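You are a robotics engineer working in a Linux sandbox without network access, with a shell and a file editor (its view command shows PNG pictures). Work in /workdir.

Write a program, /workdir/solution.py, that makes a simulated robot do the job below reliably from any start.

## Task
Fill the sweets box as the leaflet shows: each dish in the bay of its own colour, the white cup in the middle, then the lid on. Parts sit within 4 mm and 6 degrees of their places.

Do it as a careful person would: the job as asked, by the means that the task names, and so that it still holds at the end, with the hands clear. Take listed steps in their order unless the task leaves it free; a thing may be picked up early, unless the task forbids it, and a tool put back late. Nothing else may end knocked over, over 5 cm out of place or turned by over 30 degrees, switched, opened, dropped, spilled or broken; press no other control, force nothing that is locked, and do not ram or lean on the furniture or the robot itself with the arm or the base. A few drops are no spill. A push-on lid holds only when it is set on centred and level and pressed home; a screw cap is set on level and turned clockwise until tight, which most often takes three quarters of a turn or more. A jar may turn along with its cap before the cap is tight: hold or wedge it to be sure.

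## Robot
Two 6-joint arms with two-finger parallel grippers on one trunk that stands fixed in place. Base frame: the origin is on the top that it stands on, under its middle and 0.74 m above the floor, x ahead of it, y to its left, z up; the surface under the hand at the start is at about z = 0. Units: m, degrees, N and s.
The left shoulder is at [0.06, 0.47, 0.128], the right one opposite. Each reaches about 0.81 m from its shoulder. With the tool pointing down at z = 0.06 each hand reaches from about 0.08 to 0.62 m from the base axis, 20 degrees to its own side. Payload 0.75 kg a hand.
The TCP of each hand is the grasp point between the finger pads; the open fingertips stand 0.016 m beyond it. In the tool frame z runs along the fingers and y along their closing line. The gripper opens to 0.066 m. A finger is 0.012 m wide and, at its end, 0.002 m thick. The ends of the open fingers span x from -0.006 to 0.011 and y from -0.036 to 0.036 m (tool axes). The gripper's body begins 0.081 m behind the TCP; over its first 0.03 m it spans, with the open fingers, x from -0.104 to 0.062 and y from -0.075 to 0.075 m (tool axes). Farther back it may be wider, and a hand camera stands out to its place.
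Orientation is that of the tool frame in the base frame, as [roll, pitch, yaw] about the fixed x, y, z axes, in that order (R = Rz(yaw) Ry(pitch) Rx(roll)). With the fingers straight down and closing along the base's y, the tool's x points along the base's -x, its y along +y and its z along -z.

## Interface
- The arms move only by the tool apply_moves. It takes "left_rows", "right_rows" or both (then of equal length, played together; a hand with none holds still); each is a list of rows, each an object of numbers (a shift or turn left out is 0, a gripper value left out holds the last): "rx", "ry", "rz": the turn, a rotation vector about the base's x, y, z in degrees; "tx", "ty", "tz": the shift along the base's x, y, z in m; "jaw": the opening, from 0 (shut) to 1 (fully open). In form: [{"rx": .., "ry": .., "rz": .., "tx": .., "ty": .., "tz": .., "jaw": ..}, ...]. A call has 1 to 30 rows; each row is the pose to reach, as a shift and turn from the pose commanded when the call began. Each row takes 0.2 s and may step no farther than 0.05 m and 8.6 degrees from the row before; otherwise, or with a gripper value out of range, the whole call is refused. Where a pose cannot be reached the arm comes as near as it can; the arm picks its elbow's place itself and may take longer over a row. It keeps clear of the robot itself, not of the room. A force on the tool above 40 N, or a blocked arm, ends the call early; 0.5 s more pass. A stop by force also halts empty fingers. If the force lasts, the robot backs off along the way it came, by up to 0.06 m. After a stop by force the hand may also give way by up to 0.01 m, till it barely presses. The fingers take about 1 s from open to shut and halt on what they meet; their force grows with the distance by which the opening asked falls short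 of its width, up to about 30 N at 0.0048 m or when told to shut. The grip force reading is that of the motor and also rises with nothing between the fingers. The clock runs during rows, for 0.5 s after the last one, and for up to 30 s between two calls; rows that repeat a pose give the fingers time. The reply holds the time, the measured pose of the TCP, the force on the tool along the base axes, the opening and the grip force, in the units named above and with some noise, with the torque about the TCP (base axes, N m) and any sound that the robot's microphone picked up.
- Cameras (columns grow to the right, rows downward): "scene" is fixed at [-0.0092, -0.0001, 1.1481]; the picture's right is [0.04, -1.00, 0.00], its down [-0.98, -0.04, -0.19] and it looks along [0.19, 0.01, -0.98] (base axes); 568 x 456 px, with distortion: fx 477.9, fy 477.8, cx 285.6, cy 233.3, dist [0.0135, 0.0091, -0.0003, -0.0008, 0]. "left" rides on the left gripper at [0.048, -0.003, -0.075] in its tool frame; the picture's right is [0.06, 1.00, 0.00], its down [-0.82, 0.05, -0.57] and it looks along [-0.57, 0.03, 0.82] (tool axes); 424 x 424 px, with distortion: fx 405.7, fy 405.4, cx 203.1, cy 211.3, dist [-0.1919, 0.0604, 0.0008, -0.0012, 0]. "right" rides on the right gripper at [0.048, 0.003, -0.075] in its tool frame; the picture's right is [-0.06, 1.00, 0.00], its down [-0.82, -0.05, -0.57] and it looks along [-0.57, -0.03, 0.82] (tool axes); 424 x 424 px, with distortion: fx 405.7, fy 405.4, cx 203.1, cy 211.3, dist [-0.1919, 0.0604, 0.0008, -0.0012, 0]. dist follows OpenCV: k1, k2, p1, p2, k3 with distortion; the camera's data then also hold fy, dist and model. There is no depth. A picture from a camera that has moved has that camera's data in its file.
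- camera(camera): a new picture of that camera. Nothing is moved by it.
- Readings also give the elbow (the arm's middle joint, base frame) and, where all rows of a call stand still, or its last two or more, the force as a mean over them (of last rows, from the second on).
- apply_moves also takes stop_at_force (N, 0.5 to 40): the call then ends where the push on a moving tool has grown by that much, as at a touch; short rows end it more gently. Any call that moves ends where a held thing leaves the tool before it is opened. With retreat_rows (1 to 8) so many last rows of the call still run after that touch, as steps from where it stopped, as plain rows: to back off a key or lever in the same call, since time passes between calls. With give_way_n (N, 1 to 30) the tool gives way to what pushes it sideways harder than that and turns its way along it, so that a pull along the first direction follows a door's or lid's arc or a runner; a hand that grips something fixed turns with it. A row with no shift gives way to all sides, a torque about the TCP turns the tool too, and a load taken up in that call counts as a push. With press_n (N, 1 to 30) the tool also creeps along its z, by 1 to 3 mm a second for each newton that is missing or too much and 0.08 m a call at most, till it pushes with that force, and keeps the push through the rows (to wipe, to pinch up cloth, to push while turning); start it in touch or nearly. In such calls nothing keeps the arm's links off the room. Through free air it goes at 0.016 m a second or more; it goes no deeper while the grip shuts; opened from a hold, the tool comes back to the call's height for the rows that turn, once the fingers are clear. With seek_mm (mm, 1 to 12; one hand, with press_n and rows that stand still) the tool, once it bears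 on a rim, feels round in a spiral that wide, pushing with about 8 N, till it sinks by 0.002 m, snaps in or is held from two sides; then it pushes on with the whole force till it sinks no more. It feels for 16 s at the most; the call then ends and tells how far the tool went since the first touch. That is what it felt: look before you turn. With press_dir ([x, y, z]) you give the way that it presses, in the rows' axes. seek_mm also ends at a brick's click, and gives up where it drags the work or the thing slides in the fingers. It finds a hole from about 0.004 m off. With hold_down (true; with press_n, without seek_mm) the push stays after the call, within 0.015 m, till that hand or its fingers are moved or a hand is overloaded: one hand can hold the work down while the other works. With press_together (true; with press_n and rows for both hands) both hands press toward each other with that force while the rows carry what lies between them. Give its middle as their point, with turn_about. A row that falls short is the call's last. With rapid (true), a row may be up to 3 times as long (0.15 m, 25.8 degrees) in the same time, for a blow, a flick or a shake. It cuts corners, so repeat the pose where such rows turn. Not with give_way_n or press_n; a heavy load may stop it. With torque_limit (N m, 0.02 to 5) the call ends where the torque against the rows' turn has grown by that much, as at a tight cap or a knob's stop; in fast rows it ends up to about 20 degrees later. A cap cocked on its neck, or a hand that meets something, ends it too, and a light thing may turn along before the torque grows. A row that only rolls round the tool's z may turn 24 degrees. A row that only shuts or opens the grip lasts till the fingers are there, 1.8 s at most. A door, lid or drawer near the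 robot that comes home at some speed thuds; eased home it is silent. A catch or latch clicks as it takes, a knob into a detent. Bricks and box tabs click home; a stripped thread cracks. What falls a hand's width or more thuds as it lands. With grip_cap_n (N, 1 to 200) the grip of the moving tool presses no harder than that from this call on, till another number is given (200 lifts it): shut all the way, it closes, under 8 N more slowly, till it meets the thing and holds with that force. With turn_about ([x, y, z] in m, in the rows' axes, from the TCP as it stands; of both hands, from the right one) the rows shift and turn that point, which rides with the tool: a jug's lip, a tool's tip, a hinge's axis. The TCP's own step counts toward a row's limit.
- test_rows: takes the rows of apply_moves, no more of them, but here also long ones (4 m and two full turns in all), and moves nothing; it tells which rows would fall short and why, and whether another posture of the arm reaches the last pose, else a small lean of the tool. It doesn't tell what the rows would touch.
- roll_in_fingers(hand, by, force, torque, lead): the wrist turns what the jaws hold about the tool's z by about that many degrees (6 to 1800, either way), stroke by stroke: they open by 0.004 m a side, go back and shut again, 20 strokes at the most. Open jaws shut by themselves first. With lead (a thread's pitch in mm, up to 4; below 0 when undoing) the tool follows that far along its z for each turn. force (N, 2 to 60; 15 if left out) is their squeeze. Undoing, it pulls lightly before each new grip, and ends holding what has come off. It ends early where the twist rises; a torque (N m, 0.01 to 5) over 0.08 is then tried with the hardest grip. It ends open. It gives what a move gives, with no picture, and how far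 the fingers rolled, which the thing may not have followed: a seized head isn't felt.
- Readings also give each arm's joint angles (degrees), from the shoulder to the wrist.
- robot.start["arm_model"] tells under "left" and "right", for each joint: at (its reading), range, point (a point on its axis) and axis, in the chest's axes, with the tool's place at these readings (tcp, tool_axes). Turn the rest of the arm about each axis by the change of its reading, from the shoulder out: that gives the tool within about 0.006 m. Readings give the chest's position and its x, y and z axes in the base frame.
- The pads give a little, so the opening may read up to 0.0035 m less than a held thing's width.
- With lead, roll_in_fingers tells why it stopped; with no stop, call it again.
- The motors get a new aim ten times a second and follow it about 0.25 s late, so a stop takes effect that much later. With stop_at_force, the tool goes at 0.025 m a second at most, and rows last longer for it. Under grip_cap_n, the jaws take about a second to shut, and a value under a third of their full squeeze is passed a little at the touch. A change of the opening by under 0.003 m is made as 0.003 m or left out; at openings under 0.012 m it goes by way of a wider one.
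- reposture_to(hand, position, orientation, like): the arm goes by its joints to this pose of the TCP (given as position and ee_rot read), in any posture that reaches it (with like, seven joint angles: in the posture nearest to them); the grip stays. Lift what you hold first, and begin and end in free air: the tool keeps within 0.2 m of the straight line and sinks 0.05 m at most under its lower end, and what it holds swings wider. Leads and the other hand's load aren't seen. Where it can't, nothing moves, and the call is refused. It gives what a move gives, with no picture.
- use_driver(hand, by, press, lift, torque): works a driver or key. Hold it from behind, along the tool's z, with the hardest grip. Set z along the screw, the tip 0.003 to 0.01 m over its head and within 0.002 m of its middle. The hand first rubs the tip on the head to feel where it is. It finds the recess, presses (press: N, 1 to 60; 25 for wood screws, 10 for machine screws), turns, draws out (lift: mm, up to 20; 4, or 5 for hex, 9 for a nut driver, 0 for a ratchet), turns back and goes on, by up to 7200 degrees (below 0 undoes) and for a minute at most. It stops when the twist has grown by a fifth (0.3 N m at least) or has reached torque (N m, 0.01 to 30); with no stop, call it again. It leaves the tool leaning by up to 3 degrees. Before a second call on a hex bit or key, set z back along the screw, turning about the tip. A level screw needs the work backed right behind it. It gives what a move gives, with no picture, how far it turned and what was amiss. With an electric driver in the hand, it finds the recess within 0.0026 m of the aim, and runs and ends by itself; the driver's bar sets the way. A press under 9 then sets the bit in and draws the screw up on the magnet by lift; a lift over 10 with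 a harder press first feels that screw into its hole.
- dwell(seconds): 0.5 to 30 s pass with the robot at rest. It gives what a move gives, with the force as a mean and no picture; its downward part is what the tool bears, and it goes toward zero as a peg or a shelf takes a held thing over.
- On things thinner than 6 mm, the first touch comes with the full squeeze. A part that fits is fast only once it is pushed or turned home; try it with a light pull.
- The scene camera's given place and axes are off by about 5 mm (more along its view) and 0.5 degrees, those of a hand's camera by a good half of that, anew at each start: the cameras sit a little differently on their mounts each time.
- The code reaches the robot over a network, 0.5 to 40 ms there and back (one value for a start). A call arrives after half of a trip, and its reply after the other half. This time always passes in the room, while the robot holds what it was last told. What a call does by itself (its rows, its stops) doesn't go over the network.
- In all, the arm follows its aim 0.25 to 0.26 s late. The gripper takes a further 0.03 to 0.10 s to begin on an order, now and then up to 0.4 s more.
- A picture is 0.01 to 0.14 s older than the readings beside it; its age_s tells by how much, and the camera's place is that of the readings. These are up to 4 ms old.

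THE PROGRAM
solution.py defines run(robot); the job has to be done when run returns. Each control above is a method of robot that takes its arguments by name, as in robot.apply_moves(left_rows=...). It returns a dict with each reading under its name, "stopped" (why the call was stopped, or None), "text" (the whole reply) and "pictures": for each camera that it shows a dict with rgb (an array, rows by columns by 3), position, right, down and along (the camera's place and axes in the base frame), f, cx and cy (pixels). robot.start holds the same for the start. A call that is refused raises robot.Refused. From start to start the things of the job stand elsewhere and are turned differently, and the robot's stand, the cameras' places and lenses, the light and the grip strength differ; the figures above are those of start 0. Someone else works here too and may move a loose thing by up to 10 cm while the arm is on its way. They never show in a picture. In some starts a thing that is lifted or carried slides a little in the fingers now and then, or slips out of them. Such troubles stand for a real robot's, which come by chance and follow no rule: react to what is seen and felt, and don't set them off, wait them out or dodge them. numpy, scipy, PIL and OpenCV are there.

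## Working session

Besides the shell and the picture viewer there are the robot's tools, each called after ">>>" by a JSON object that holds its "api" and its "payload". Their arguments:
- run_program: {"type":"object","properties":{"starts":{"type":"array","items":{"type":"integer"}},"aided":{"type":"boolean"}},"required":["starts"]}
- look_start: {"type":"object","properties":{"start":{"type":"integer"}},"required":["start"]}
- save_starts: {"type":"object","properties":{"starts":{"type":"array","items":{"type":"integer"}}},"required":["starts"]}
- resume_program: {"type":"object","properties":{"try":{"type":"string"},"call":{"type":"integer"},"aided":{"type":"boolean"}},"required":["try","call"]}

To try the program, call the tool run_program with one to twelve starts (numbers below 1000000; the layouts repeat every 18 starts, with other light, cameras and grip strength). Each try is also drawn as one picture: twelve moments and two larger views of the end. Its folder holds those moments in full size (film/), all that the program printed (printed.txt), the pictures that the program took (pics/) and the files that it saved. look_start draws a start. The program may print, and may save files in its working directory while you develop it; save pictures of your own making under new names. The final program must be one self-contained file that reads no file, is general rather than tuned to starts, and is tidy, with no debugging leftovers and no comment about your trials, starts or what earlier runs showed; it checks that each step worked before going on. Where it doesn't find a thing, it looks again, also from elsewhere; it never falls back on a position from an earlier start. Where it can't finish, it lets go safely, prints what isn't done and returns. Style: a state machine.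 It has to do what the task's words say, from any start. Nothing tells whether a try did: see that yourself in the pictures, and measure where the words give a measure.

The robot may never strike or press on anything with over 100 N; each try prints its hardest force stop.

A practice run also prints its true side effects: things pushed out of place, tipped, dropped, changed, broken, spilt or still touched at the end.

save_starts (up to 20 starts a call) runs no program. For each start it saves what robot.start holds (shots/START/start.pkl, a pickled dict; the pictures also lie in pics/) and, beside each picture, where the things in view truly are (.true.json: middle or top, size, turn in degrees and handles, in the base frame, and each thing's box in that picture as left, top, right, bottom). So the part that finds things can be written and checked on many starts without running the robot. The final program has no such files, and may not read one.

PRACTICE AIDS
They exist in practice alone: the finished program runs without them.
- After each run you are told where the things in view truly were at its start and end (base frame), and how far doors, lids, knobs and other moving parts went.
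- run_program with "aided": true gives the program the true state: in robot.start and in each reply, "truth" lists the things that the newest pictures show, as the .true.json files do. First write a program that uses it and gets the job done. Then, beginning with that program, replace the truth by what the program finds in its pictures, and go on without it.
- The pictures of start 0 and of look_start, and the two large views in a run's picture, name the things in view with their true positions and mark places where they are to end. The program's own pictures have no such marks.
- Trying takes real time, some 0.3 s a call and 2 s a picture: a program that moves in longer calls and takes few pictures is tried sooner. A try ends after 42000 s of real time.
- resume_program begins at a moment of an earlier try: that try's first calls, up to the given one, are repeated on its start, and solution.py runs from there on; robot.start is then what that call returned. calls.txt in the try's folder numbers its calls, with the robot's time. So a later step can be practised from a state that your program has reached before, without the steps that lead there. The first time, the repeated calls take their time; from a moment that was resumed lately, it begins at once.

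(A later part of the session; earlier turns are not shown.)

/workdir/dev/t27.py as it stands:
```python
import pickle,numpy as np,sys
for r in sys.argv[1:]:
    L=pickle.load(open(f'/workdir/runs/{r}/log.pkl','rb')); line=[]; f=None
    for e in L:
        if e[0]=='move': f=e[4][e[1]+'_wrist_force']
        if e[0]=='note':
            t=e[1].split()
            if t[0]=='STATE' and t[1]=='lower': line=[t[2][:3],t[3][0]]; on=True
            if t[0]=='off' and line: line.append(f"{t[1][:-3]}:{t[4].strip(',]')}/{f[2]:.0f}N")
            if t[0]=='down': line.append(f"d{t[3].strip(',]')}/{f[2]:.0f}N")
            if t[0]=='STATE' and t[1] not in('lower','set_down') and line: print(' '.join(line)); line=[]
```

```bash
cd /workdir/dev; python summ.py 015; python t27.py 015_start11 015_start14; for r in 11 14; do grep -B22 -A22 "STOP.*force" ../runs/015_start$r/notes.txt | cut -c1-120; done
```

```text
015_start9 tries [1, 1, 1, 1, 1, 2, 1, 1] t 544.4 | seat xy 1.9 z -0.5..2.0 (0.1) tilt 0.6 yaw 0.9 | 864:relay:pink 938:find:pink 1231:weak:box:0.75
015_start11 tries [2, 1, 1, 1, 1, 2, 1, 2] t 632.5 | seat xy 1.8 z -0.4..1.8 (0.3) tilt 0.9 yaw 0.6 | 90:relay:red 163:find:red 826:relay:pink 902:find:pink 1196:STOP[stopped in row 1 (right hand): the force on the tool pa] 1197:recover:white 1199:put_aside:white 1246:find:white 1369:STOP[stopped in row 4 (right hand): the held thing left the ] 1370:recover:lid 1373:find:lid
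015_start12 tries [2, 1, 2, 1, 2, 2, 1, 1] t 669.4 | seat xy 1.5 z -0.6..1.8 (0.1) tilt 0.6 yaw 0.5 | 93:relay:red 176:find:red 459:LOST:green 461:find:green 740:relay:yellow 820:find:yellow 941:relay:pink 1029:find:pink 1331:weak:box:0.71
015_start13 tries [1, 1, 2, 1, 1, 1, 1, 1] t 512.6 | seat xy 1.5 z -0.7..1.5 (0.1) tilt 0.4 yaw 0.7 | 392:LOST:green 394:find:green 1112:weak:white:0.79
015_start14 tries [1, 1, 1, 1, 1, 1, 1, 1] t 540.6 | seat xy 1.3 z -0.8..1.3 (0.1) tilt 0.8 yaw 0.6 | mount 0.74 467:weak:box:0.73 901:STOP[stopped in row 1 (left hand): the force on the tool pas] 902:recover:pink 904:put_aside:pink 970:find:pink
015_start15 tries [1, 1, 1, 2, 1, 2, 1, 1] t 546.8 | seat xy 1.7 z -0.6..1.7 (0.0) tilt 0.5 yaw 0.8 | 363:weak:green:0.79 494:relay:purple 570:find:purple 812:relay:pink 888:find:pink 1192:weak:box:0.75
015_start16 tries [3, 1, 2, 1, 2, 2, 1, 1] t 750.3 | seat xy 1.5 z -1.0..1.4 (0.0) tilt 1.8 yaw 0.7 | 119:relay:red 193:find:red 253:weak:red:0.79 397:weak:blue:0.75 403:weak:blue:0.78 522:relay:green 599:find:green 850:relay:yellow 932:find:yellow 1058:relay:pink 1141:find:pink
015_start17 tries [1, 1, 1, 1, 1, 1, 1, 1] t 494.8 | seat xy 1.7 z -0.7..2.2 (0.3) tilt 0.5 yaw 0.5 | 1022:weak:box:0.75
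red l 14:0.1/2N d-3.6/2N d-2.1/3N d-2.5/4N d-3.5/4N d-0.1/10N d0.0/13N
red r 38:-2.8/3N 21:-0.4/3N 9:1.3/4N 1:0.7/1N d-0.2/7N d-0.5/12N
blu l 38:-0.1/1N 38:0.8/1N 21:-5.7/1N 21:-2.0/0N 9:6.0/-2N 9:2.7/-3N 1:-4.4/4N 1:-0.3/4N d-0.8/9N d-0.1/14N
gre l 38:-1.0/0N 38:-0.8/-4N 21:-4.6/1N 21:4.0/-1N 9:-2.3/1N 1:0.9/3N d0.0/7N d-0.1/13N
pur l 38:-3.4/1N 38:2.8/0N 21:-3.3/-0N 9:-0.8/0N 9:3.0/-2N 1:-3.6/0N d0.1/2N d0.1/0N d0.1/5N d-0.9/7N
yel l 38:6.5/-4N 21:-0.3/-2N 9:-2.4/-1N 1:-0.5/1N d-2.2/4N d0.1/9N d-0.1/11N d-0.1/12N d-0.2/15N
pin l 14:-6.4/1N 14:7.1/-2N d-3.4/-1N d-0.6/2N d-0.1/6N d-0.8/11N d0.0/11N
pin r 38:0.5/3N 21:-1.1/4N 21:1.1/4N 9:-0.7/4N 1:-0.2/5N d-1.1/9N d0.0/14N d-0.2/15N
whi r 38:-1.2/3N 21:-2.0/5N 9:-0.1/4N 1:-7.8/16N 1:-7.5/22N 1:1.2/17N d0.0/22N d-0.1/28N
d-2.9/5N d-3.2/4N d-2.9/4N d-2.9/4N d-3.1/5N d-2.4/5N d-3.6/6N d-2.7/5N d-3.0/6N d-2.7/5N d-3.3/6N d-3.2/5N
lid r 38:1.2/2N 21:-0.9/3N 9:-1.4/3N 1:-0.7/5N d-0.5/12N d0.0/15N
red l 38:-1.2/1N 38:0.8/0N 21:-3.7/-0N 9:-0.3/-0N 1:1.2/2N d-0.1/4N d-0.4/8N d-0.1/12N d0.0/17N
blu l 38:-2.8/-2N 38:-0.4/-2N 21:-1.0/4N 9:0.1/4N 1:-0.3/6N d-0.3/7N d-0.6/14N
gre l 38:8.9/3N 38:0.5/-5N 21:-0.4/3N 9:-0.2/3N 1:-6.8/15N 1:-6.0/19N 1:1.2/15N d-0.1/20N d-0.2/26N
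pur l 38:0.7/-2N 21:0.3/4N 21:3.1/-1N 21:1.7/-0N 21:0.7/-1N 9:-5.2/2N 9:-0.3/3N 9:1.7/2N 9:1.9/0N 1:-2.6/4N d-2.1/4N d-1.6/9N d-0.1/13N d0.1/18N
yel l 38:-0.6/1N 38:-1.1/-5N 38:-1.6/-0N 21:-0.6/2N 9:0.9/3N 1:-1.3/5N d-2.1/7N d-0.3/8N d-0.1/14N
pin l 38:0.2/0N 38:-0.5/-0N 21:-3.2/1N 21:4.3/-1N 21:1.2/-3N 21:0.0/-1N 9:-3.0/10N 1:-10.7/16N 1:0.4/19N d-0.4/27N d-0.1/31N
d0.0/0N d-1.0/-0N d-4.8/-0N d-4.2/-1N d-2.7/-0N d-3.1/-1N d-2.2/-1N d-3.0/-1N d-1.0/-1N d-2.0/-0N d-2.9/0N d-2.8/0N d-5.8/-0N d0.4/2N d0.1/4N d0.1/7N d0.2/10N
whi r 38:-3.1/-0N 21:1.7/4N 9:2.9/4N 1:0.0/4N d-0.7/11N d-0.2/13N
lid r 38:-1.9/-4N 21:-3.5/3N 9:0.2/2N 1:-0.5/8N d0.0/10N d-0.1/13N
1139 STATE lower white right 498.60
1143 track white 0.95 263 moved [-0.0, -0.1, 0.1] [0.0, -0.0, -0.1]
1145 track box 0.98 350 moved [0.0, 0.0, 0.4] [0.0, -0.1, 0.1]
1147 off 38.00 [-1.7, -1.6, -1.2] [-0.1, 0.2, 0.1]
1151 track white 0.99 270 moved [-0.0, -0.0, 0.1] [-0.1, -0.0, 0.0]
1153 track box 0.96 377 moved [-0.2, -0.1, 0.2] [0.3, -0.1, 0.0]
1155 off 21.00 [0.2, 0.9, -2.0] [0.3, -0.0, 0.1]
1159 track white 0.99 272 moved [0.0, 0.0, -0.1] [0.1, 0.0, 0.1]
1161 track box 0.93 401 moved [-0.4, -0.2, -0.1] [-0.0, 0.0, 0.1]
1163 off 9.00 [-0.0, -1.3, -0.1] [-0.3, 0.0, 0.1]
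1167 track white 0.99 272 moved [-0.0, -0.0, 0.0] [-0.0, 0.0, 0.0]
1169 track box 0.93 402 moved [0.0, 0.1, -0.1] [0.1, -0.0, 0.1]
1171 off 1.00 [0.2, -0.9, -7.8] [-0.3, 0.2, -0.3]
1175 track white 1.00 274 moved [-0.0, -0.0, 0.1] [0.1, -0.0, -0.0]
1177 track box 0.91 397 moved [0.2, -0.0, -0.1] [0.0, 0.0, -0.0]
1179 off 1.00 [0.3, -0.4, -7.5] [-0.6, 0.4, -0.2]
1183 track white 0.95 265 moved [0.1, 0.0, 1.8] [0.6, 0.2, -0.5]
1185 track box 0.93 449 moved [0.7, 0.9, 0.7] [-0.2, 0.2, -0.0]
1187 off 1.00 [0.3, 0.1, 1.2] [-0.6, -0.0, 0.8]
1188 STATE set_down white right 507.90
1191 down [0.1, 0.1, 0.0] [-4.4, -5.1, 22.0]
1194 down [0.1, 0.1, -0.1] [-1.4, -0.3, 27.7]
1196 STOP stopped in row 1 (right hand): the force on the tool passed its limit at 40 N (the readings are from after the
1197 STATE recover white right 510.70
1199 STATE put_aside white right 511.40
1206 STATE set_down white right 520.20
1209 down [-0.1, -0.2, -2.9] [0.5, -0.2, 4.6]
1212 down [-0.3, -0.8, -3.2] [0.1, 1.1, 4.3]
1215 down [0.2, 0.2, -2.9] [-0.7, 0.2, 4.5]
1218 down [-0.2, 0.4, -2.9] [1.6, 0.5, 4.5]
1221 down [-0.1, 0.4, -3.1] [-0.5, 0.3, 4.8]
1224 down [0.3, 0.4, -2.4] [0.6, 1.2, 5.1]
1227 down [-0.1, 0.5, -3.6] [-0.5, 1.4, 5.5]
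1230 down [0.3, -0.4, -2.7] [1.2, -0.1, 5.0]
1233 down [-0.4, 0.0, -3.0] [0.4, 1.3, 5.5]
1236 down [-0.1, -0.5, -2.7] [-0.1, 0.1, 5.4]
1239 down [0.0, 0.5, -3.3] [-1.1, 1.2, 5.5]
1242 down [0.0, -0.2, -3.2] [-0.8, -0.5, 5.3]
1246 STATE find white right 533.80
1264 spot white 0.96 109 [365.0, -65.6, 48.0] 52.41 1.31
1266 track box 0.96 735 moved [3.5, -1.2, -0.8] [1.2, 0.3, -1.1]
1268 track white 0.98 96 moved [-0.5, 0.2, 0.5] [-0.5, -0.7, -0.6]
1270 track white 0.97 98 moved [-5.0, 1.7, 2.3] [-1.0, -0.2, 0.5]
1272 SEAT white [-0.6, 0.2, 0.4] [-0.4, -0.8, -0.6]
1273 STATE choose white right 557.70
844 off 21.00 [1.8, -0.6, -3.2] [0.2, -0.1, -0.5]
848 track pink 0.99 298 moved [-0.0, -0.0, -0.1] [-0.1, -0.2, 0.0]
850 track box 0.85 202 moved [0.1, 0.2, -0.3] [-0.1, -0.1, 0.0]
852 off 21.00 [-1.3, -1.9, 4.3] [0.2, 0.4, 0.2]
856 track pink 0.99 295 moved [-0.0, 0.0, 0.1] [0.1, 0.1, -0.0]
858 track box 0.91 183 moved [0.1, -0.3, 0.0] [-0.1, -0.0, -0.0]
860 off 21.00 [1.9, -1.9, 1.2] [-0.6, -0.2, 0.1]
864 track pink 0.99 297 moved [0.0, -0.0, -0.0] [0.0, 0.1, -0.0]
866 track box 0.87 164 moved [-0.1, 0.4, 0.2] [0.1, 0.0, -0.0]
868 off 21.00 [-0.4, 0.8, 0.0] [0.1, -0.3, -0.2]
872 track pink 1.00 301 moved [-0.0, -0.0, -0.1] [-0.1, -0.1, -0.0]
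874 track box 0.89 209 moved [0.2, -0.3, -0.0] [0.0, -0.1, 0.0]
876 off 9.00 [-0.3, 0.9, -3.0] [0.5, 0.3, -0.1]
880 track pink 1.00 300 moved [-0.0, 0.0, 0.0] [-0.1, -0.1, 0.0]
882 track box 0.93 219 moved [0.4, -0.8, -0.1] [-0.0, -0.0, -0.0]
884 off 1.00 [-0.1, 0.7, -10.7] [1.0, 0.7, 0.0]
888 track pink 0.98 301 moved [-0.1, 0.0, 3.4] [-0.8, 0.4, 0.1]
890 track box 0.94 332 moved [-0.2, -0.4, 0.1] [-0.1, 0.1, -0.0]
892 off 1.00 [0.2, -1.2, 0.4] [0.1, -0.2, -0.2]
893 STATE set_down pink left 369.10
896 down [0.5, -0.8, -0.4] [-0.8, -0.6, 27.4]
899 down [0.1, -0.2, -0.1] [1.0, -4.5, 30.8]
901 STOP stopped in row 1 (left hand): the force on the tool passed its limit at 40 N (the readings are from after the s
902 STATE recover pink left 372.00
904 STATE put_aside pink left 372.80
913 STATE set_down pink left 383.90
916 down [0.2, -0.7, 0.0] [2.3, -18.8, 0.0]
919 down [0.7, -0.5, -1.0] [2.8, -19.6, -0.2]
922 down [-0.1, 1.3, -4.8] [2.4, -22.0, -0.2]
925 down [0.0, 0.3, -4.2] [2.5, -18.7, -0.9]
928 down [-0.1, 0.2, -2.7] [3.1, -21.6, -0.4]
931 down [0.4, 0.1, -3.1] [3.8, -21.8, -1.0]
934 down [-0.2, -0.1, -2.2] [2.1, -12.1, -0.6]
937 down [0.2, -0.6, -3.0] [2.1, -19.6, -0.6]
940 down [0.0, 0.1, -1.0] [2.3, -15.1, -0.6]
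943 down [0.3, -0.3, -2.0] [2.3, -17.2, -0.5]
946 down [-0.2, -0.3, -2.9] [2.7, -17.1, 0.4]
949 down [0.2, 0.0, -2.8] [3.0, -17.7, 0.2]
952 down [-0.4, 1.6, -5.8] [2.4, -19.9, -0.4]
955 down [0.2, -0.4, 0.4] [2.4, -17.6, 2.1]
958 down [0.0, 0.0, 0.1] [2.9, -14.6, 4.1]
961 down [0.0, -0.1, 0.1] [2.8, -12.5, 7.3]
964 down [0.0, -0.1, 0.2] [0.9, -9.8, 9.7]
970 STATE find pink left 403.80
992 spot pink 0.96 136 [347.7, -21.6, 37.7] -57.56 2.03
```

```bash
cd /workdir; ls; wc -l dev/p*.py solution.py; cat dev/p4_hand.py
```

```text
dev
pics
runs
shots
solution.py
start0
    80 dev/p1_geom.py
   208 dev/p2_shapes.py
   357 dev/p3_fit.py
   192 dev/p4_hand.py
   193 dev/p5_plan.py
   454 dev/p6_job.py
    12 dev/plot.py
  1486 solution.py
  2982 total
from p3_fit import *  #DEV
LOG = []  #DEV

# ---------------------------------------------------------------- the arms

DOWN = np.diag([-1.0, 1.0, -1.0, 1.0])    # the tool pointing down, its camera looking toward +x
WRIST = np.array([0.0, 0.0, -0.2])
REACH = 0.598                             # from shoulder to wrist, the elbow still a little bent
JOINTS = [0, 1, 3, 4, 5, 6]
PLAY = np.array([0.15, 0.8, 0.05, 0.12, 0.2, 0.15])    # degrees by which a moving joint trails its aim
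CRAMPED = 0.25                            # this near to its shoulder, the hand may meet the arm's own foot
ROW_KEYS = ("tx", "ty", "tz", "rx", "ry", "rz")


class Stopped(Exception):
    """A move ended early."""


class Hand:
    """An arm with its gripper and camera."""

    def __init__(self, robot, side):
        self.robot, self.side, self.reading = robot, side, robot.start
        model = robot.start["arm_model"][side]
        chest = framed(robot.start["chest axes"], robot.start["chest position"])
        self.model_angles = np.array(model["at"])[JOINTS]
        self.pivots = carry(chest, model["point"])[JOINTS]
        self.axes = (np.array(model["axis"]) @ chest[:3, :3].T)[JOINTS]
        self.shoulder = self.pivots[1]
        self.lag = np.zeros(6)
        self.skew = np.zeros(3)    # the true attitude against the reading, in axes that turn with the arm
        self.offset = np.zeros(3)  # the true position against the reading
        self.mount = inverse(self.read_pose) @ camera_pose(robot.start["pictures"][side])
        self.gains = []

    @property
    def read_pose(self):
        turn = Rotation.from_euler("xyz", self.reading[self.side + "_ee_rot"], degrees=True)
        return pose(self.reading[self.side + "_position"], turn.as_rotvec(degrees=True))

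    @property
    def T(self):
        return self.corrected(self.read_pose, 1)

    @property
    def joints(self):
        return np.array(self.reading[self.side + "_joint angles"])[JOINTS]

    @property
    def opening(self):
        return self.reading[self.side + "_width"]

    @property
    def push(self):
        """How hard the tool bears down, the joints' friction included."""
        return self.reading[self.side + "_wrist_force"][2]

    def arm(self, T):
        """From the shoulder to the wrist, with the tool at pose T."""
        return carry(self.corrected(T, -1), WRIST) - self.shoulder

    def corrected(self, T, sign):
        """From a pose as read to the true one (sign 1), or back (sign -1)."""
        heading = bearing(carry(T, WRIST) - self.shoulder)
        V = pose(turn=sign * carry(yawed(heading), self.skew)) @ T
        V[:3, 3] = T[:3, 3] + sign * self.offset
        return V

    def jacobian(self):
        T, tcp, columns = np.eye(4), self.read_pose[:3, 3], []
        for pivot, axis, angle in zip(self.pivots, self.axes, self.joints - self.model_angles):
            turn = T[:3, :3] @ axis
            columns.append(np.r_[np.radians(np.cross(turn, tcp - carry(T, pivot))), turn])
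            T = T @ pose(pivot, axis * angle) @ pose(-pivot)
        return np.array(columns).T

    def polar(self, T):
        """A pose as heading and radius from the shoulder, height, yaw against the heading, and lean."""
        offset, yaw = T[:3, 3] - self.shoulder, yaw_of(T @ DOWN)
        lean = turn_of(inverse(yawed(yaw) @ DOWN) @ T)
        return np.r_[bearing(offset), norm(offset[:2]), T[2, 3], wrap(yaw - bearing(offset)), lean]

    def from_polar(self, polar):
        heading, radius, height, yaw, *lean = polar
        return yawed(heading, self.shoulder * (1, 1, 0)) @ yawed(yaw, (radius, 0, height)) @ DOWN @ pose(turn=lean)

    def reachable(self, T):
        """The pose, drawn toward the shoulder as far as the arm's length demands."""
        arm = self.arm(T)
        excess = norm(arm[:2]) - np.sqrt((REACH + 0.004) ** 2 - arm[2] ** 2)
        return shifted(T, -max(excess, 0) * arm * (1, 1, 0) / norm(arm[:2]))

    def arc(self, A, B, shares, pull=0.0):
        """Poses on the way round the shoulder from A to B, drawn in by `pull` in the middle."""
        a, b = self.polar(A), self.polar(B)
        inward = np.eye(7)[1] * pull
        return [self.reachable(self.from_polar(a + (b - a) * t - inward * np.sin(np.pi * t))) for t in shares]

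    def steps(self, path):
        return np.array([np.concatenate(gap(self.read_pose, self.corrected(T, -1))) for T in path])

    def rows(self, steps, **jaw):
        return {self.side + "_rows": [dict(zip(ROW_KEYS, map(float, step)), **jaw) for step in steps]}

    def gets_to(self, T):
        """Whether the hand can come down to a pose without meeting the robot's own body."""
        if self.polar(T)[1] > CRAMPED:
            return True
        path = self.arc(self.T, shifted(T, 0.12 * UP), (0.25, 0.5, 0.75, 1))
        path.append(self.from_polar(self.polar(T) - (0, 0.006, 0.002, 0, 0, 0, 0)))
        return "fall short" not in self.robot.test_rows(**self.rows(self.steps(path)))["text"]

    def send(self, steps, **jaw):
        self.reading = self.robot.apply_moves(**self.rows(steps, **jaw))
        LOG.append(("move", self.side, self.rows(steps, **jaw)[self.side + "_rows"][-1], len(steps), {k: v for k, v in self.reading.items() if k != "truth"}))  #DEV
        if self.reading["stopped"]:
            raise Stopped(self.reading["stopped"])

    def move(self, goal, pull=0.0, pace=0.03):
        """Go to a pose with a soft start and stop. Short moves also take up the play of the joints."""
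        start = self.T
        samples = self.arc(start, goal, np.linspace(0, 1, 9), pull)
        length, turn = np.sum([[norm(part) for part in gap(*pair)] for pair in zip(samples, samples[1:])], axis=0)
        count = int(1.6 * max(length / pace, turn / 8)) + 2
        if count > 30:
            self.move(samples[4], pace=pace)
            return self.move(goal, pace=pace)
        shares = (1 - np.cos(np.linspace(0, np.pi, count + 1)[1:])) / 2
        steps = self.steps(self.arc(start, goal, shares, pull))
        jacobian, before, aim = self.jacobian(), self.joints, np.zeros(6)
        if length < 0.08 and turn < 25:
            wanted = np.linalg.lstsq(jacobian, steps[-1], rcond=None)[0]
            if abs(wanted[1]) < 0.7 and wanted[1] * self.lag[1] <= 0.1:
                # The shoulder has the most play: rather lean a little than turn it back.
                weights = np.array([2000] * 3 + [1] * 3)
                wanted = np.linalg.lstsq(jacobian * (1, 0, 1, 1, 1, 1) * weights[:, None], steps[-1] * weights, rcond=None)[0]
                steps = np.outer(shares, jacobian @ wanted)
            slack = np.where(abs(wanted) > 0.03, PLAY * np.sign(wanted) - self.lag, 0)
            steps, aim = steps + jacobian @ slack, wanted + slack
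        self.send(steps)
        moved = self.joints - before
        self.lag = np.where(abs(moved) > 0.15 + PLAY / 5, PLAY * np.sign(moved), np.clip(self.lag + aim, -PLAY, PLAY))
        LOG.append(("goal", self.side, start, goal, self.T, moved, aim))  #DEV

    def rise(self, height):
        """Go straight up to a height; after a push, the first move only takes the push off."""
        for _ in range(3):
            if self.T[2, 3] < height - 0.008:
                self.move(shifted(self.T, (height - self.T[2, 3]) * UP), pace=0.015)

    def set_jaw(self, opening):
        self.send(np.zeros((2, 6)), jaw=opening / FULL_OPENING)

    def look(self):
        """A picture from the hand's camera, without the part that its fingers hide."""
        return self.raw_view().behind(fingers_shape(self.opening), self.T)

    def raw_view(self):
        picture = self.robot.camera(camera=self.side)["pictures"][self.side]
        gains = white_balance(picture["rgb"])
        if gains is not None:
            self.gains.append(gains)
        view = View(picture, self.T @ self.mount, np.median(self.gains or [np.ones(3)], axis=0))
        view.index = len(LOG)  #DEV
        LOG.append(("pic", self.side, picture, view.T, np.median(self.gains or [np.ones(3)], axis=0), self.T, self.opening))  #DEV
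        return view

    def calibrate_mount(self):
        """Find the camera's true place on the gripper from how it sees the fingers."""
        result = fit(self.raw_view(), fingers_shape(self.opening), self.T, (35, 20, 10, 5, 3, 2), (0.01, 0.7))
        note("mount", self.side, round(result.share, 2), result.count, gap(self.T, result.T)[0] * 1000)  #DEV
        if result.share < 0.8:
            return False
        self.mount = inverse(result.T) @ self.T @ self.mount
        return True

    def calibrate_skew(self, first, second):
        """Correct the attitude from two sights (hand's pose, box's pose) of the level, resting box."""
        travel = (second[0] - first[0])[:2, 3]
        seeming = travel - (second[1] - first[1])[:2, 3]
        turn = np.degrees(np.cross((first[1] + second[1])[:3, 2] / 2, UP))
        turn[2] = wrap(bearing(travel) - bearing(seeming))
        note("skew", self.side, turn, norm(seeming) * 1000, norm(travel) * 1000)  #DEV
        if abs(norm(seeming) - norm(travel)) > 0.008 or norm(turn) > 12:
            return False
        self.skew = self.skew + carry(yawed(-bearing(self.arm(self.T))), turn)
        return True


def note(*items):  #DEV
    text = " ".join(str(np.round(i, 1).tolist()) if isinstance(i, np.ndarray) else f"{i:.2f}" if isinstance(i, float) else str(i) for i in items)  #DEV
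    LOG.append(("note", text))  #DEV
```

```bash
cd /workdir; cat dev/p6_job.py
```

```text
from p5_plan import *  #DEV
import pickle, traceback  #DEV

# ---------------------------------------------------------------- the job, as a state machine

MOST_TRIES, MOST_STOPS = 9, 15
LOOK_DISTANCE = 0.28
TRAVEL_HEIGHT = 0.125
CARRY_CLEARANCE = 0.06    # of a carried part's bottom over the table
HOVER = 0.05              # of a part over its place, before it is lowered
SWEEP = [np.array([x, y]) for x in (0.14, 0.32, 0.5) for y in np.linspace(-0.42, 0.42, 6)]


def title(name):
    return {"white": "the white cup", "lid": "the lid", "box": "the box"}.get(name, f"the {name} dish")


class Job:
    """Each state is a method that does one step, checks it and returns the next state."""

    def __init__(self, robot):
        self.robot, self.room = robot, Room()
        self.hands = [Hand(robot, side) for side in ("left", "right")]
        self.hand = self.hands[0]
        self.hints, self.tries = {}, dict.fromkeys(PARTS, 0)
        self.name, self.plan, self.reviewed = None, None, set()
        self.hold = None    # the carried part's pose in the tool frame

    def run(self):
        state, stops = self.prepare, 0
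        while state and stops < MOST_STOPS + 3:
            note("STATE", state.__name__, self.name, self.hand.side, self.hand.reading["time_s"])  #DEV
            try:
                state = state()
            except (Stopped, self.robot.Refused) as trouble:
                print(f"Interrupted in step '{state.__name__}': {trouble}")
                note("STOP", trouble)  #DEV
                stops += 1
                state = self.finish if stops >= MOST_STOPS else self.recover if self.plan else state
        undone = [title(name) for name in PARTS if name not in self.room.seated]
        print("Not in place: " + ", ".join(undone) if undone else "The box is filled and its lid is on.")

    # ------------------------------------------------------------ getting about

    def travel(self, goal):
        hand, height, load, ignore = self.hand, TRAVEL_HEIGHT, np.zeros((0, 3)), ()
        if self.carrying():
            load, ignore = carry(self.hold, SHAPES[self.name].corners), (self.name,)
            height = CARRY_CLEARANCE + goal[2, 3] - carry(goal, load)[:, 2].min()
        height, pull = self.room.route(hand, goal, height, load, ignore)
        hand.rise(height)
        hand.move(shifted(goal, max(height - goal[2, 3], 0) * UP), pull)
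        if goal[2, 3] < height - 0.005:
            hand.move(goal, pace=0.02)

    def carrying(self):
        return self.hold is not None and self.hand is self.plan.hand

    def park(self):
        hand = self.hand
        home = hand.from_polar([12 * np.sign(hand.shoulder[1]), 0.21, 0.24, 0, 0, 0, 0])
        if norm(gap(hand.T, home)[0]) > 0.03:
            self.travel(home)

    def use(self, hand):
        if hand is not self.hand:
            self.park()
            self.hand = hand

    def open_hand(self):
        if self.hand.opening < FULL_OPENING - 0.003:
            self.hand.set_jaw(FULL_OPENING)

    def put_down(self, height):
        """Go down in small steps till the part stands, with its origin at about that height; let go and back off."""
        hand, signs = self.hand, 0
        while signs < 4 and (hand.T @ self.hold)[2, 3] > height - 0.012:
            before = hand.T
            hand.move(shifted(before, -0.003 * UP))
            note("down", gap(before, hand.T)[0] * 1000, np.array(hand.reading[hand.side + "_wrist_force"]))  #DEV
            stalled, pressing = hand.T[2, 3] > before[2, 3] - 0.001, hand.push > 12
            signs = signs + int(stalled) + 2 * int(pressing) if stalled or pressing else 0
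        self.room.put(self.name, hand.T @ self.hold)
        hand.set_jaw(self.grip_width() + 0.011)
        self.hold = None
        hand.rise(hand.T[2, 3] + 0.032)

    # ------------------------------------------------------------ looking

    def shape(self, name):
        return self.room.box() if name == "box" else SHAPES[name]

    def level(self, name):
        """The height at which a thing's origin usually is."""
        return 0.0 if name == "box" else HEIGHTS[name] + 0.006

    def overview(self):
        self.park()
        picture = self.robot.camera(camera="scene")["pictures"]["scene"]
        gains = white_balance(picture["rgb"])
        LOG.append(("pic", "scene", picture, camera_pose(picture), gains, None, None))  #DEV
        return View(picture, camera_pose(picture), np.ones(3) if gains is None else gains)

    def candidates(self, view, name):
        shape = self.shape(name)
        found = search(view, shape, (0.33, 0, self.level(name)), (0.3, 0.52),
                       np.arange(0, shape.period, 4 + shape.period / 45), 0.003, keep=3)
        return [T[:3, 3] for _, T in found]

    def look_at(self, target, hand=None, yaw=0):
        """Bring a hand's camera over a point and take a picture; None if no hand gets there."""
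        def remoteness(other):
            laden = self.hold is not None and other is self.plan.hand
            return norm((target - other.shoulder)[:2]) - 0.12 * (other is self.hand) + laden

        for hand in [hand] if hand else sorted(self.hands, key=remoteness):
            T = self.room.viewpoint(hand, target, LOOK_DISTANCE, yaw)
            if T is not None:
                self.use(hand)
                self.travel(T)
                view = hand.look()
                return view.behind(SHAPES[self.name], hand.T @ self.hold) if self.carrying() else view
        return None

    def spot(self, view, name, target):
        """Look for a thing in a picture taken from afar, and note where it is."""
        for lift in (0, 0.03) if name in self.room.poses and name != "box" else (0,):
            result = locate(view, name, self.shape(name), np.r_[target[:2], self.level(name) + lift], 0.16)
            if result and name != "box" and self.room.in_box(result.T) and (result.share < 0.86 or not self.tries[name]):
                continue    # an empty bay can look much like a dish
            if result and -0.025 < result.T[2, 3] - self.level(name) < 0.075:
                note("spot", name, result.share, result.count, result.T[:3, 3] * 1000, yaw_of(result.T), tilt_of(result.T))  #DEV
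                LOG.append(("fit", view.index, name, result.T, dict(self.room.seated)))  #DEV
                self.room.put(name, result.T)
                return True
        return False

    def leads(self, name):
        """Where to look for a thing, and from which side: where it was, where the scene camera suggests, all over."""
        last = self.room.poses[name][:3, 3] if name in self.room.poses else self.hints[name]
        for yaw in (0, 70, -70):
            yield last, yaw
        for place in self.candidates(self.overview(), name):
            yield place, -40
        for place in sorted(SWEEP, key=lambda place: norm(place - last[:2])):
            yield np.r_[place, 0.03], 0

    def sight(self, name):
        for target, yaw in self.leads(name):
            view = self.look_at(target, yaw=yaw)
            if view is None:
                continue
            unseen = [other for other in PARTS if other not in self.room.poses and other != name]
            if unseen:
                self.room.overviews.append(view)
            for other in unseen:
                self.spot(view, other, target)
            if self.spot(view, name, target):
                return view
        return None

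    def follow(self, view, name, T, trust, shape=None):
        """Fit a thing that should be near pose T; None if it isn't about there."""
        result = track(view, name, shape or self.shape(name), T, trust)
        if result:  #DEV
            note("track", name, result.share, result.count, "moved", gap(T, result.T)[0] * 1000, gap(T, result.T)[1])  #DEV
            LOG.append(("fit", view.index, name, result.T, dict(self.room.seated)))  #DEV
        else:  #DEV
            note("track", name, "LOST")  #DEV
            LOG.append(("fit", view.index, name, T, dict(self.room.seated)))  #DEV
        return result

    def watch_box(self, view):
        """Renew the box's pose from a picture; False if it isn't about where it was."""
        T = self.room.poses["box"]
        if self.carrying():
            view = view.behind(SHAPES[self.name], self.hand.T @ self.hold, 3)
            result = self.follow(view, "box", T, (0.003, (0.5, 0.5, 1.2)))
        else:
            result = self.follow(view, "box", yawed(yaw_of(T), T[:3, 3]), (0.005, (1.0, 1.0, 2.0)))
        if result:
            self.room.put("box", result.T)
        return result is not None

    def watch_load(self):
        """Take a picture and renew the carried part's pose in the hand; None if it isn't safely there."""
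        view, expected = self.hand.look(), self.hand.T @ self.hold
        held = self.follow(view, self.name, expected, (0.002, 1.5)) if self.gripping() else None
        if held is None or norm(gap(held.T, expected)[0]) > 0.025:
            return None
        self.hold = inverse(self.hand.T) @ held.T
        return view

    def check(self, view, name):
        """Look for a part in the box and judge whether it sits in its place. Returns its fit, if it shows."""
        room = self.room
        room.seated.pop(name, None)
        before = inverse(room.poses["box"]) @ room.poses[name]
        if not self.watch_box(view.behind(SHAPES[name], room.poses[name], 2)):
            return None
        box, seat = room.poses["box"], nearest(seats(name), before)
        shape = SHAPES[name] if name == "lid" else SHAPES[name].among(room.box(), inverse(seat))
        results = [self.follow(view, name, box @ guess, (0.004, 3.0), shape) for guess in (seat, before)]
        best = max(filter(None, results), key=lambda result: result.merit, default=None)
        if best:
            room.put(name, best.T)
            room.judge(name)
        return best

    def gripping(self):
        return 0.6 * self.grip_width() < self.plan.hand.opening < self.grip_width() + 0.006

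    def grip_width(self):
        return 2 * KNOB_RADIUS if self.name == "lid" else DISH_WIDTH

    def destination(self):
        return self.plan.spot if self.plan.seat is None else self.room.poses["box"] @ self.plan.seat

    # ------------------------------------------------------------ states

    def prepare(self):
        """Calibrate each hand's camera on its fingers, and take both hands out of the way."""
        for hand in self.hands:
            self.hand = hand
            hand.rise(0.2)
            calibrated = hand.calibrate_mount()
            self.park()
            if not calibrated:
                hand.calibrate_mount()
        return self.survey

    def survey(self):
        """Find the leaflet's stand and a first guess for everything else with the scene camera."""
        view = self.overview()
        self.room.overviews.append(view)
        score, T = search(view, SHAPES["leaflet"], (0.52, 0, 0), (0.12, 0.2), range(-9, 10, 3), 0.004)[0]
        note("leaflet", score, T[:3, 3] * 1000, yaw_of(T))  #DEV
        self.room.put("leaflet", T)
        self.hints = {name: self.candidates(view, name)[0] for name in ("box",) + PARTS}
        return self.align

    def align(self):
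        """Find the box, and true up each hand's attitude on it."""
        if not self.sight("box"):
            return self.finish
        seen = {}
        for hand in sorted(self.hands, key=lambda hand: hand is not self.hand):
            for yaw in (0, 40, -40):
                sights = []
                for side in (-0.045, 0.045):
                    box = self.room.poses["box"][:3, 3]
                    target = box + carry(yawed(bearing(box - hand.shoulder)), (-0.02, side, 0.01))
                    view = self.look_at(target, hand, yaw)
                    if view and self.spot(view, "box", target):
                        sights.append((hand.T, self.room.poses["box"]))
                if len(sights) == 2 and hand.calibrate_skew(*sights) and self.spot(hand.look(), "box", target):
                    seen[hand] = self.room.poses["box"][:3, 3]
                    break
        for hand, place in seen.items():
            offset = np.mean(list(seen.values()), axis=0) * (1, 1, 0) - place
            hand.offset = offset if norm(offset) < 0.02 else offset * UP
            note("offset", hand.side, offset * 1000)  #DEV
        self.room.put("box", shifted(self.room.poses["box"], self.hand.offset))
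        return self.take_stock

    def take_stock(self):
        """Find every part, so that the hands can keep clear of them."""
        for name in sorted(PARTS, key=lambda name: norm(self.hints[name] - self.hand.shoulder)):
            if name not in self.room.poses and not self.sight(name):
                return self.finish
        return self.choose

    def choose(self):
        """Take the parts in the leaflet's order."""
        self.name = next((name for name in PARTS if name not in self.room.seated), None)
        if self.name is None or self.tries[self.name] >= MOST_TRIES:
            return self.finish
        if self.name not in COLOURS and self.name not in self.reviewed:
            return self.review
        self.tries[self.name] += 1
        plan = self.room.plan(self.hands, self.name)
        if plan.cost >= IMPOSSIBLE:
            return self.find
        self.plan = plan
        note("plan", self.name, self.plan.hand.side, self.plan.cost, self.plan.hand.polar(self.plan.entry)[4:], "seat" if self.plan.spot is None else self.plan.spot[:3, 3] * 1000)  #DEV
        return self.approach if plan.seat is None else self.preview

    def review(self):
        """Before the cup hems them in or the lid covers them, see that the parts are all still in their places."""
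        self.reviewed.add(self.name)
        view = self.sight("box")
        if view is None:
            return self.finish
        for name in list(self.room.seated):
            self.check(view, name)
        return self.choose

    def preview(self):
        """With the hand still empty, see the box from where the part will hang over it."""
        planned = self.room.poses["box"]
        self.use(self.plan.hand)
        self.open_hand()
        self.travel(self.destination() @ pose(HOVER * UP) @ self.plan.grasp)
        if not self.watch_box(self.hand.look()):
            return self.choose if self.sight("box") else self.finish
        return self.choose if displaced(planned, self.room.poses["box"]) else self.approach

    def approach(self):
        """Come down round the part with open fingers, correcting by sight at each stage."""
        room, name, entry = self.room, self.name, self.plan.entry
        hand, planned = self.plan.hand, room.poses[name]
        self.use(hand)
        self.open_hand()
        self.travel(planned @ pose(0.07 * UP) @ entry @ pose((0.015, 0, 0)))
        if room.in_box(planned) and self.check(hand.look(), name) and name in room.seated:
            return self.choose
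        room.tried.append(planned @ entry)
        stages = [(0.022, 0.0025), (0, 0.002)]
        for _ in range(10):
            seen = self.follow(hand.look(), name, room.poses[name], (0.006, 3.0))
            if seen is None:
                return self.find
            room.put(name, seen.T)
            if displaced(planned, seen.T):
                return self.choose
            height, tolerance = stages[0]
            shift, turn = gap(hand.T, seen.T @ pose(height * UP) @ entry)
            note("off", height, shift * 1000, turn)  #DEV
            if norm(shift[:2]) < tolerance and abs(shift[2]) < 0.0015 + height / 5 and norm(turn) < 2.5:
                stages.pop(0)
                if not stages:
                    return self.grip
            hand.move(seen.T @ pose(stages[0][0] * UP) @ entry, pace=0.015)
        return self.choose

    def grip(self):
        """Shut the fingers, lift the part a little and see that it came along."""
        hand = self.hand
        hand.set_jaw(0)
        note("grip", hand.opening * 1000, hand.reading[hand.side + "_grasp_force"])  #DEV
        if not self.gripping():
            return self.recover
        self.hold = inverse(hand.T) @ self.room.poses[self.name] @ self.plan.entry @ inverse(self.plan.grasp)
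        hand.move(shifted(hand.T, 0.035 * UP), pace=0.012)
        return self.deliver if self.watch_load() else self.recover

    def deliver(self):
        """Carry the part to over its place."""
        self.use(self.plan.hand)
        self.travel(self.destination() @ pose(HOVER * UP) @ inverse(self.hold))
        view = self.watch_load()
        if view is None:
            return self.recover
        return self.lower if self.plan.seat is None or self.watch_box(view) else self.find_box

    def find_box(self):
        """With a part in the hand, look for the box anew."""
        self.tries[self.name] += 1
        if self.tries[self.name] >= MOST_TRIES or not self.sight("box"):
            return self.recover
        T = self.destination() @ inverse(self.hold)
        return self.deliver if self.room.strain(self.plan.hand, T, PARTS + ("box",)) < IMPOSSIBLE else self.recover

    def lower(self):
        """Bring the part down by stages, lining it up by sight before each."""
        hand, into_box = self.hand, self.plan.seat is not None
        stages = [(0.038, 0.0025), (0.021, 0.0012), (0.009, 0.0015), (0.001, 0.003)] if into_box else [(0.014, 0.005)]
        for height, tolerance in stages:
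            for _ in range(4):
                hand.move(self.destination() @ pose(height * UP) @ inverse(self.hold), pace=0.008)
                view = self.watch_load()
                if view is None:
                    return self.recover
                if into_box and not self.watch_box(view) and height > 0.01:
                    return self.find_box
                shift, turn = gap(hand.T @ self.hold, self.destination() @ pose(height * UP))
                note("off", height * 1000, shift * 1000, turn)  #DEV
                if into_box and height < 0.03 and (norm(shift[:2]) > 0.008 or norm(turn) > 7):
                    return self.find_box
                if norm(shift[:2]) < tolerance and shift[2] > -0.004 and abs(turn[2]) < 800 * tolerance:
                    break
        return self.set_down

    def set_down(self):
        """Press the part lightly home and let go of it."""
        self.put_down(self.destination()[2, 3])
        return self.find if self.plan.seat is None else self.inspect

    def inspect(self):
        """See that the part sits in its place."""
        hand, name = self.hand, self.name
        self.open_hand()
        hand.move(hand.T @ pose((0.035, 0, -0.06 if name == "lid" else -0.04)))
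        self.check(hand.look(), name)
        return self.choose if name in self.room.seated else self.find

    def find(self):
        """Look for the part anew; it may well be in its place."""
        room, name, shares = self.room, self.name, [0]
        for yaw in (0, 80, -80) if room.in_box(room.poses[name]) else ():
            view = self.look_at(room.poses["box"][:3, 3] + 0.03 * UP, yaw=yaw)
            seen = view and self.check(view, name)
            if name in room.seated:
                return self.choose
            shares.append(seen.share if seen else 0)
        if max(shares) > 0.88:
            return self.choose
        view = self.sight(name)
        if view and room.in_box(room.poses[name]):
            self.check(view, name)
        return self.choose if view else self.finish

    def recover(self):
        """After a slip or a stop: put down what is still held, or else open the hand and look for the part anew."""
        if self.hold is not None:
            self.use(self.plan.hand)
            self.hand.send(np.zeros((1, 6)))
            if self.gripping():
                return self.put_aside
            T = self.hand.T @ self.hold
            self.room.put(self.name, yawed(yaw_of(T), (*T[:2, 3], self.level(self.name))))
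            self.hold = None
        self.open_hand()
        self.hand.rise(TRAVEL_HEIGHT)
        return self.find

    def put_aside(self):
        """Set the held part down on a free spot of the table, or else where it was taken from."""
        held = Plan(0, self.hand, inverse(self.hold), spot=self.room.poses[self.name])
        plan = self.room.relay(self.name, [held], [held])
        self.plan = plan if plan.cost < IMPOSSIBLE else held
        self.travel(self.destination() @ pose(0.025 * UP) @ inverse(self.hold))
        return self.set_down

    def finish(self):
        """Put down anything that is still held and take the hand away."""
        if self.hold is not None:
            self.use(self.plan.hand)
            self.put_down(HEIGHTS[self.name])
        self.park()


def run(robot):
    job = Job(robot)  #DEV
    LOG.clear()  #DEV
    try:  #DEV
        return job.run()  #DEV
    except Exception:  #DEV
        return traceback.print_exc()  #DEV
    finally:  #DEV
        print("tries", list(job.tries.values()), "t", max(h.reading["time_s"] for h in job.hands))  #DEV
        pickle.dump(LOG, open("log.pkl", "wb"))  #DEV
        open("notes.txt", "w").write("\n".join(f"{i} {e[1]}" for i, e in enumerate(LOG) if e[0] == "note"))  #DEV
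    Job(robot).run()
```

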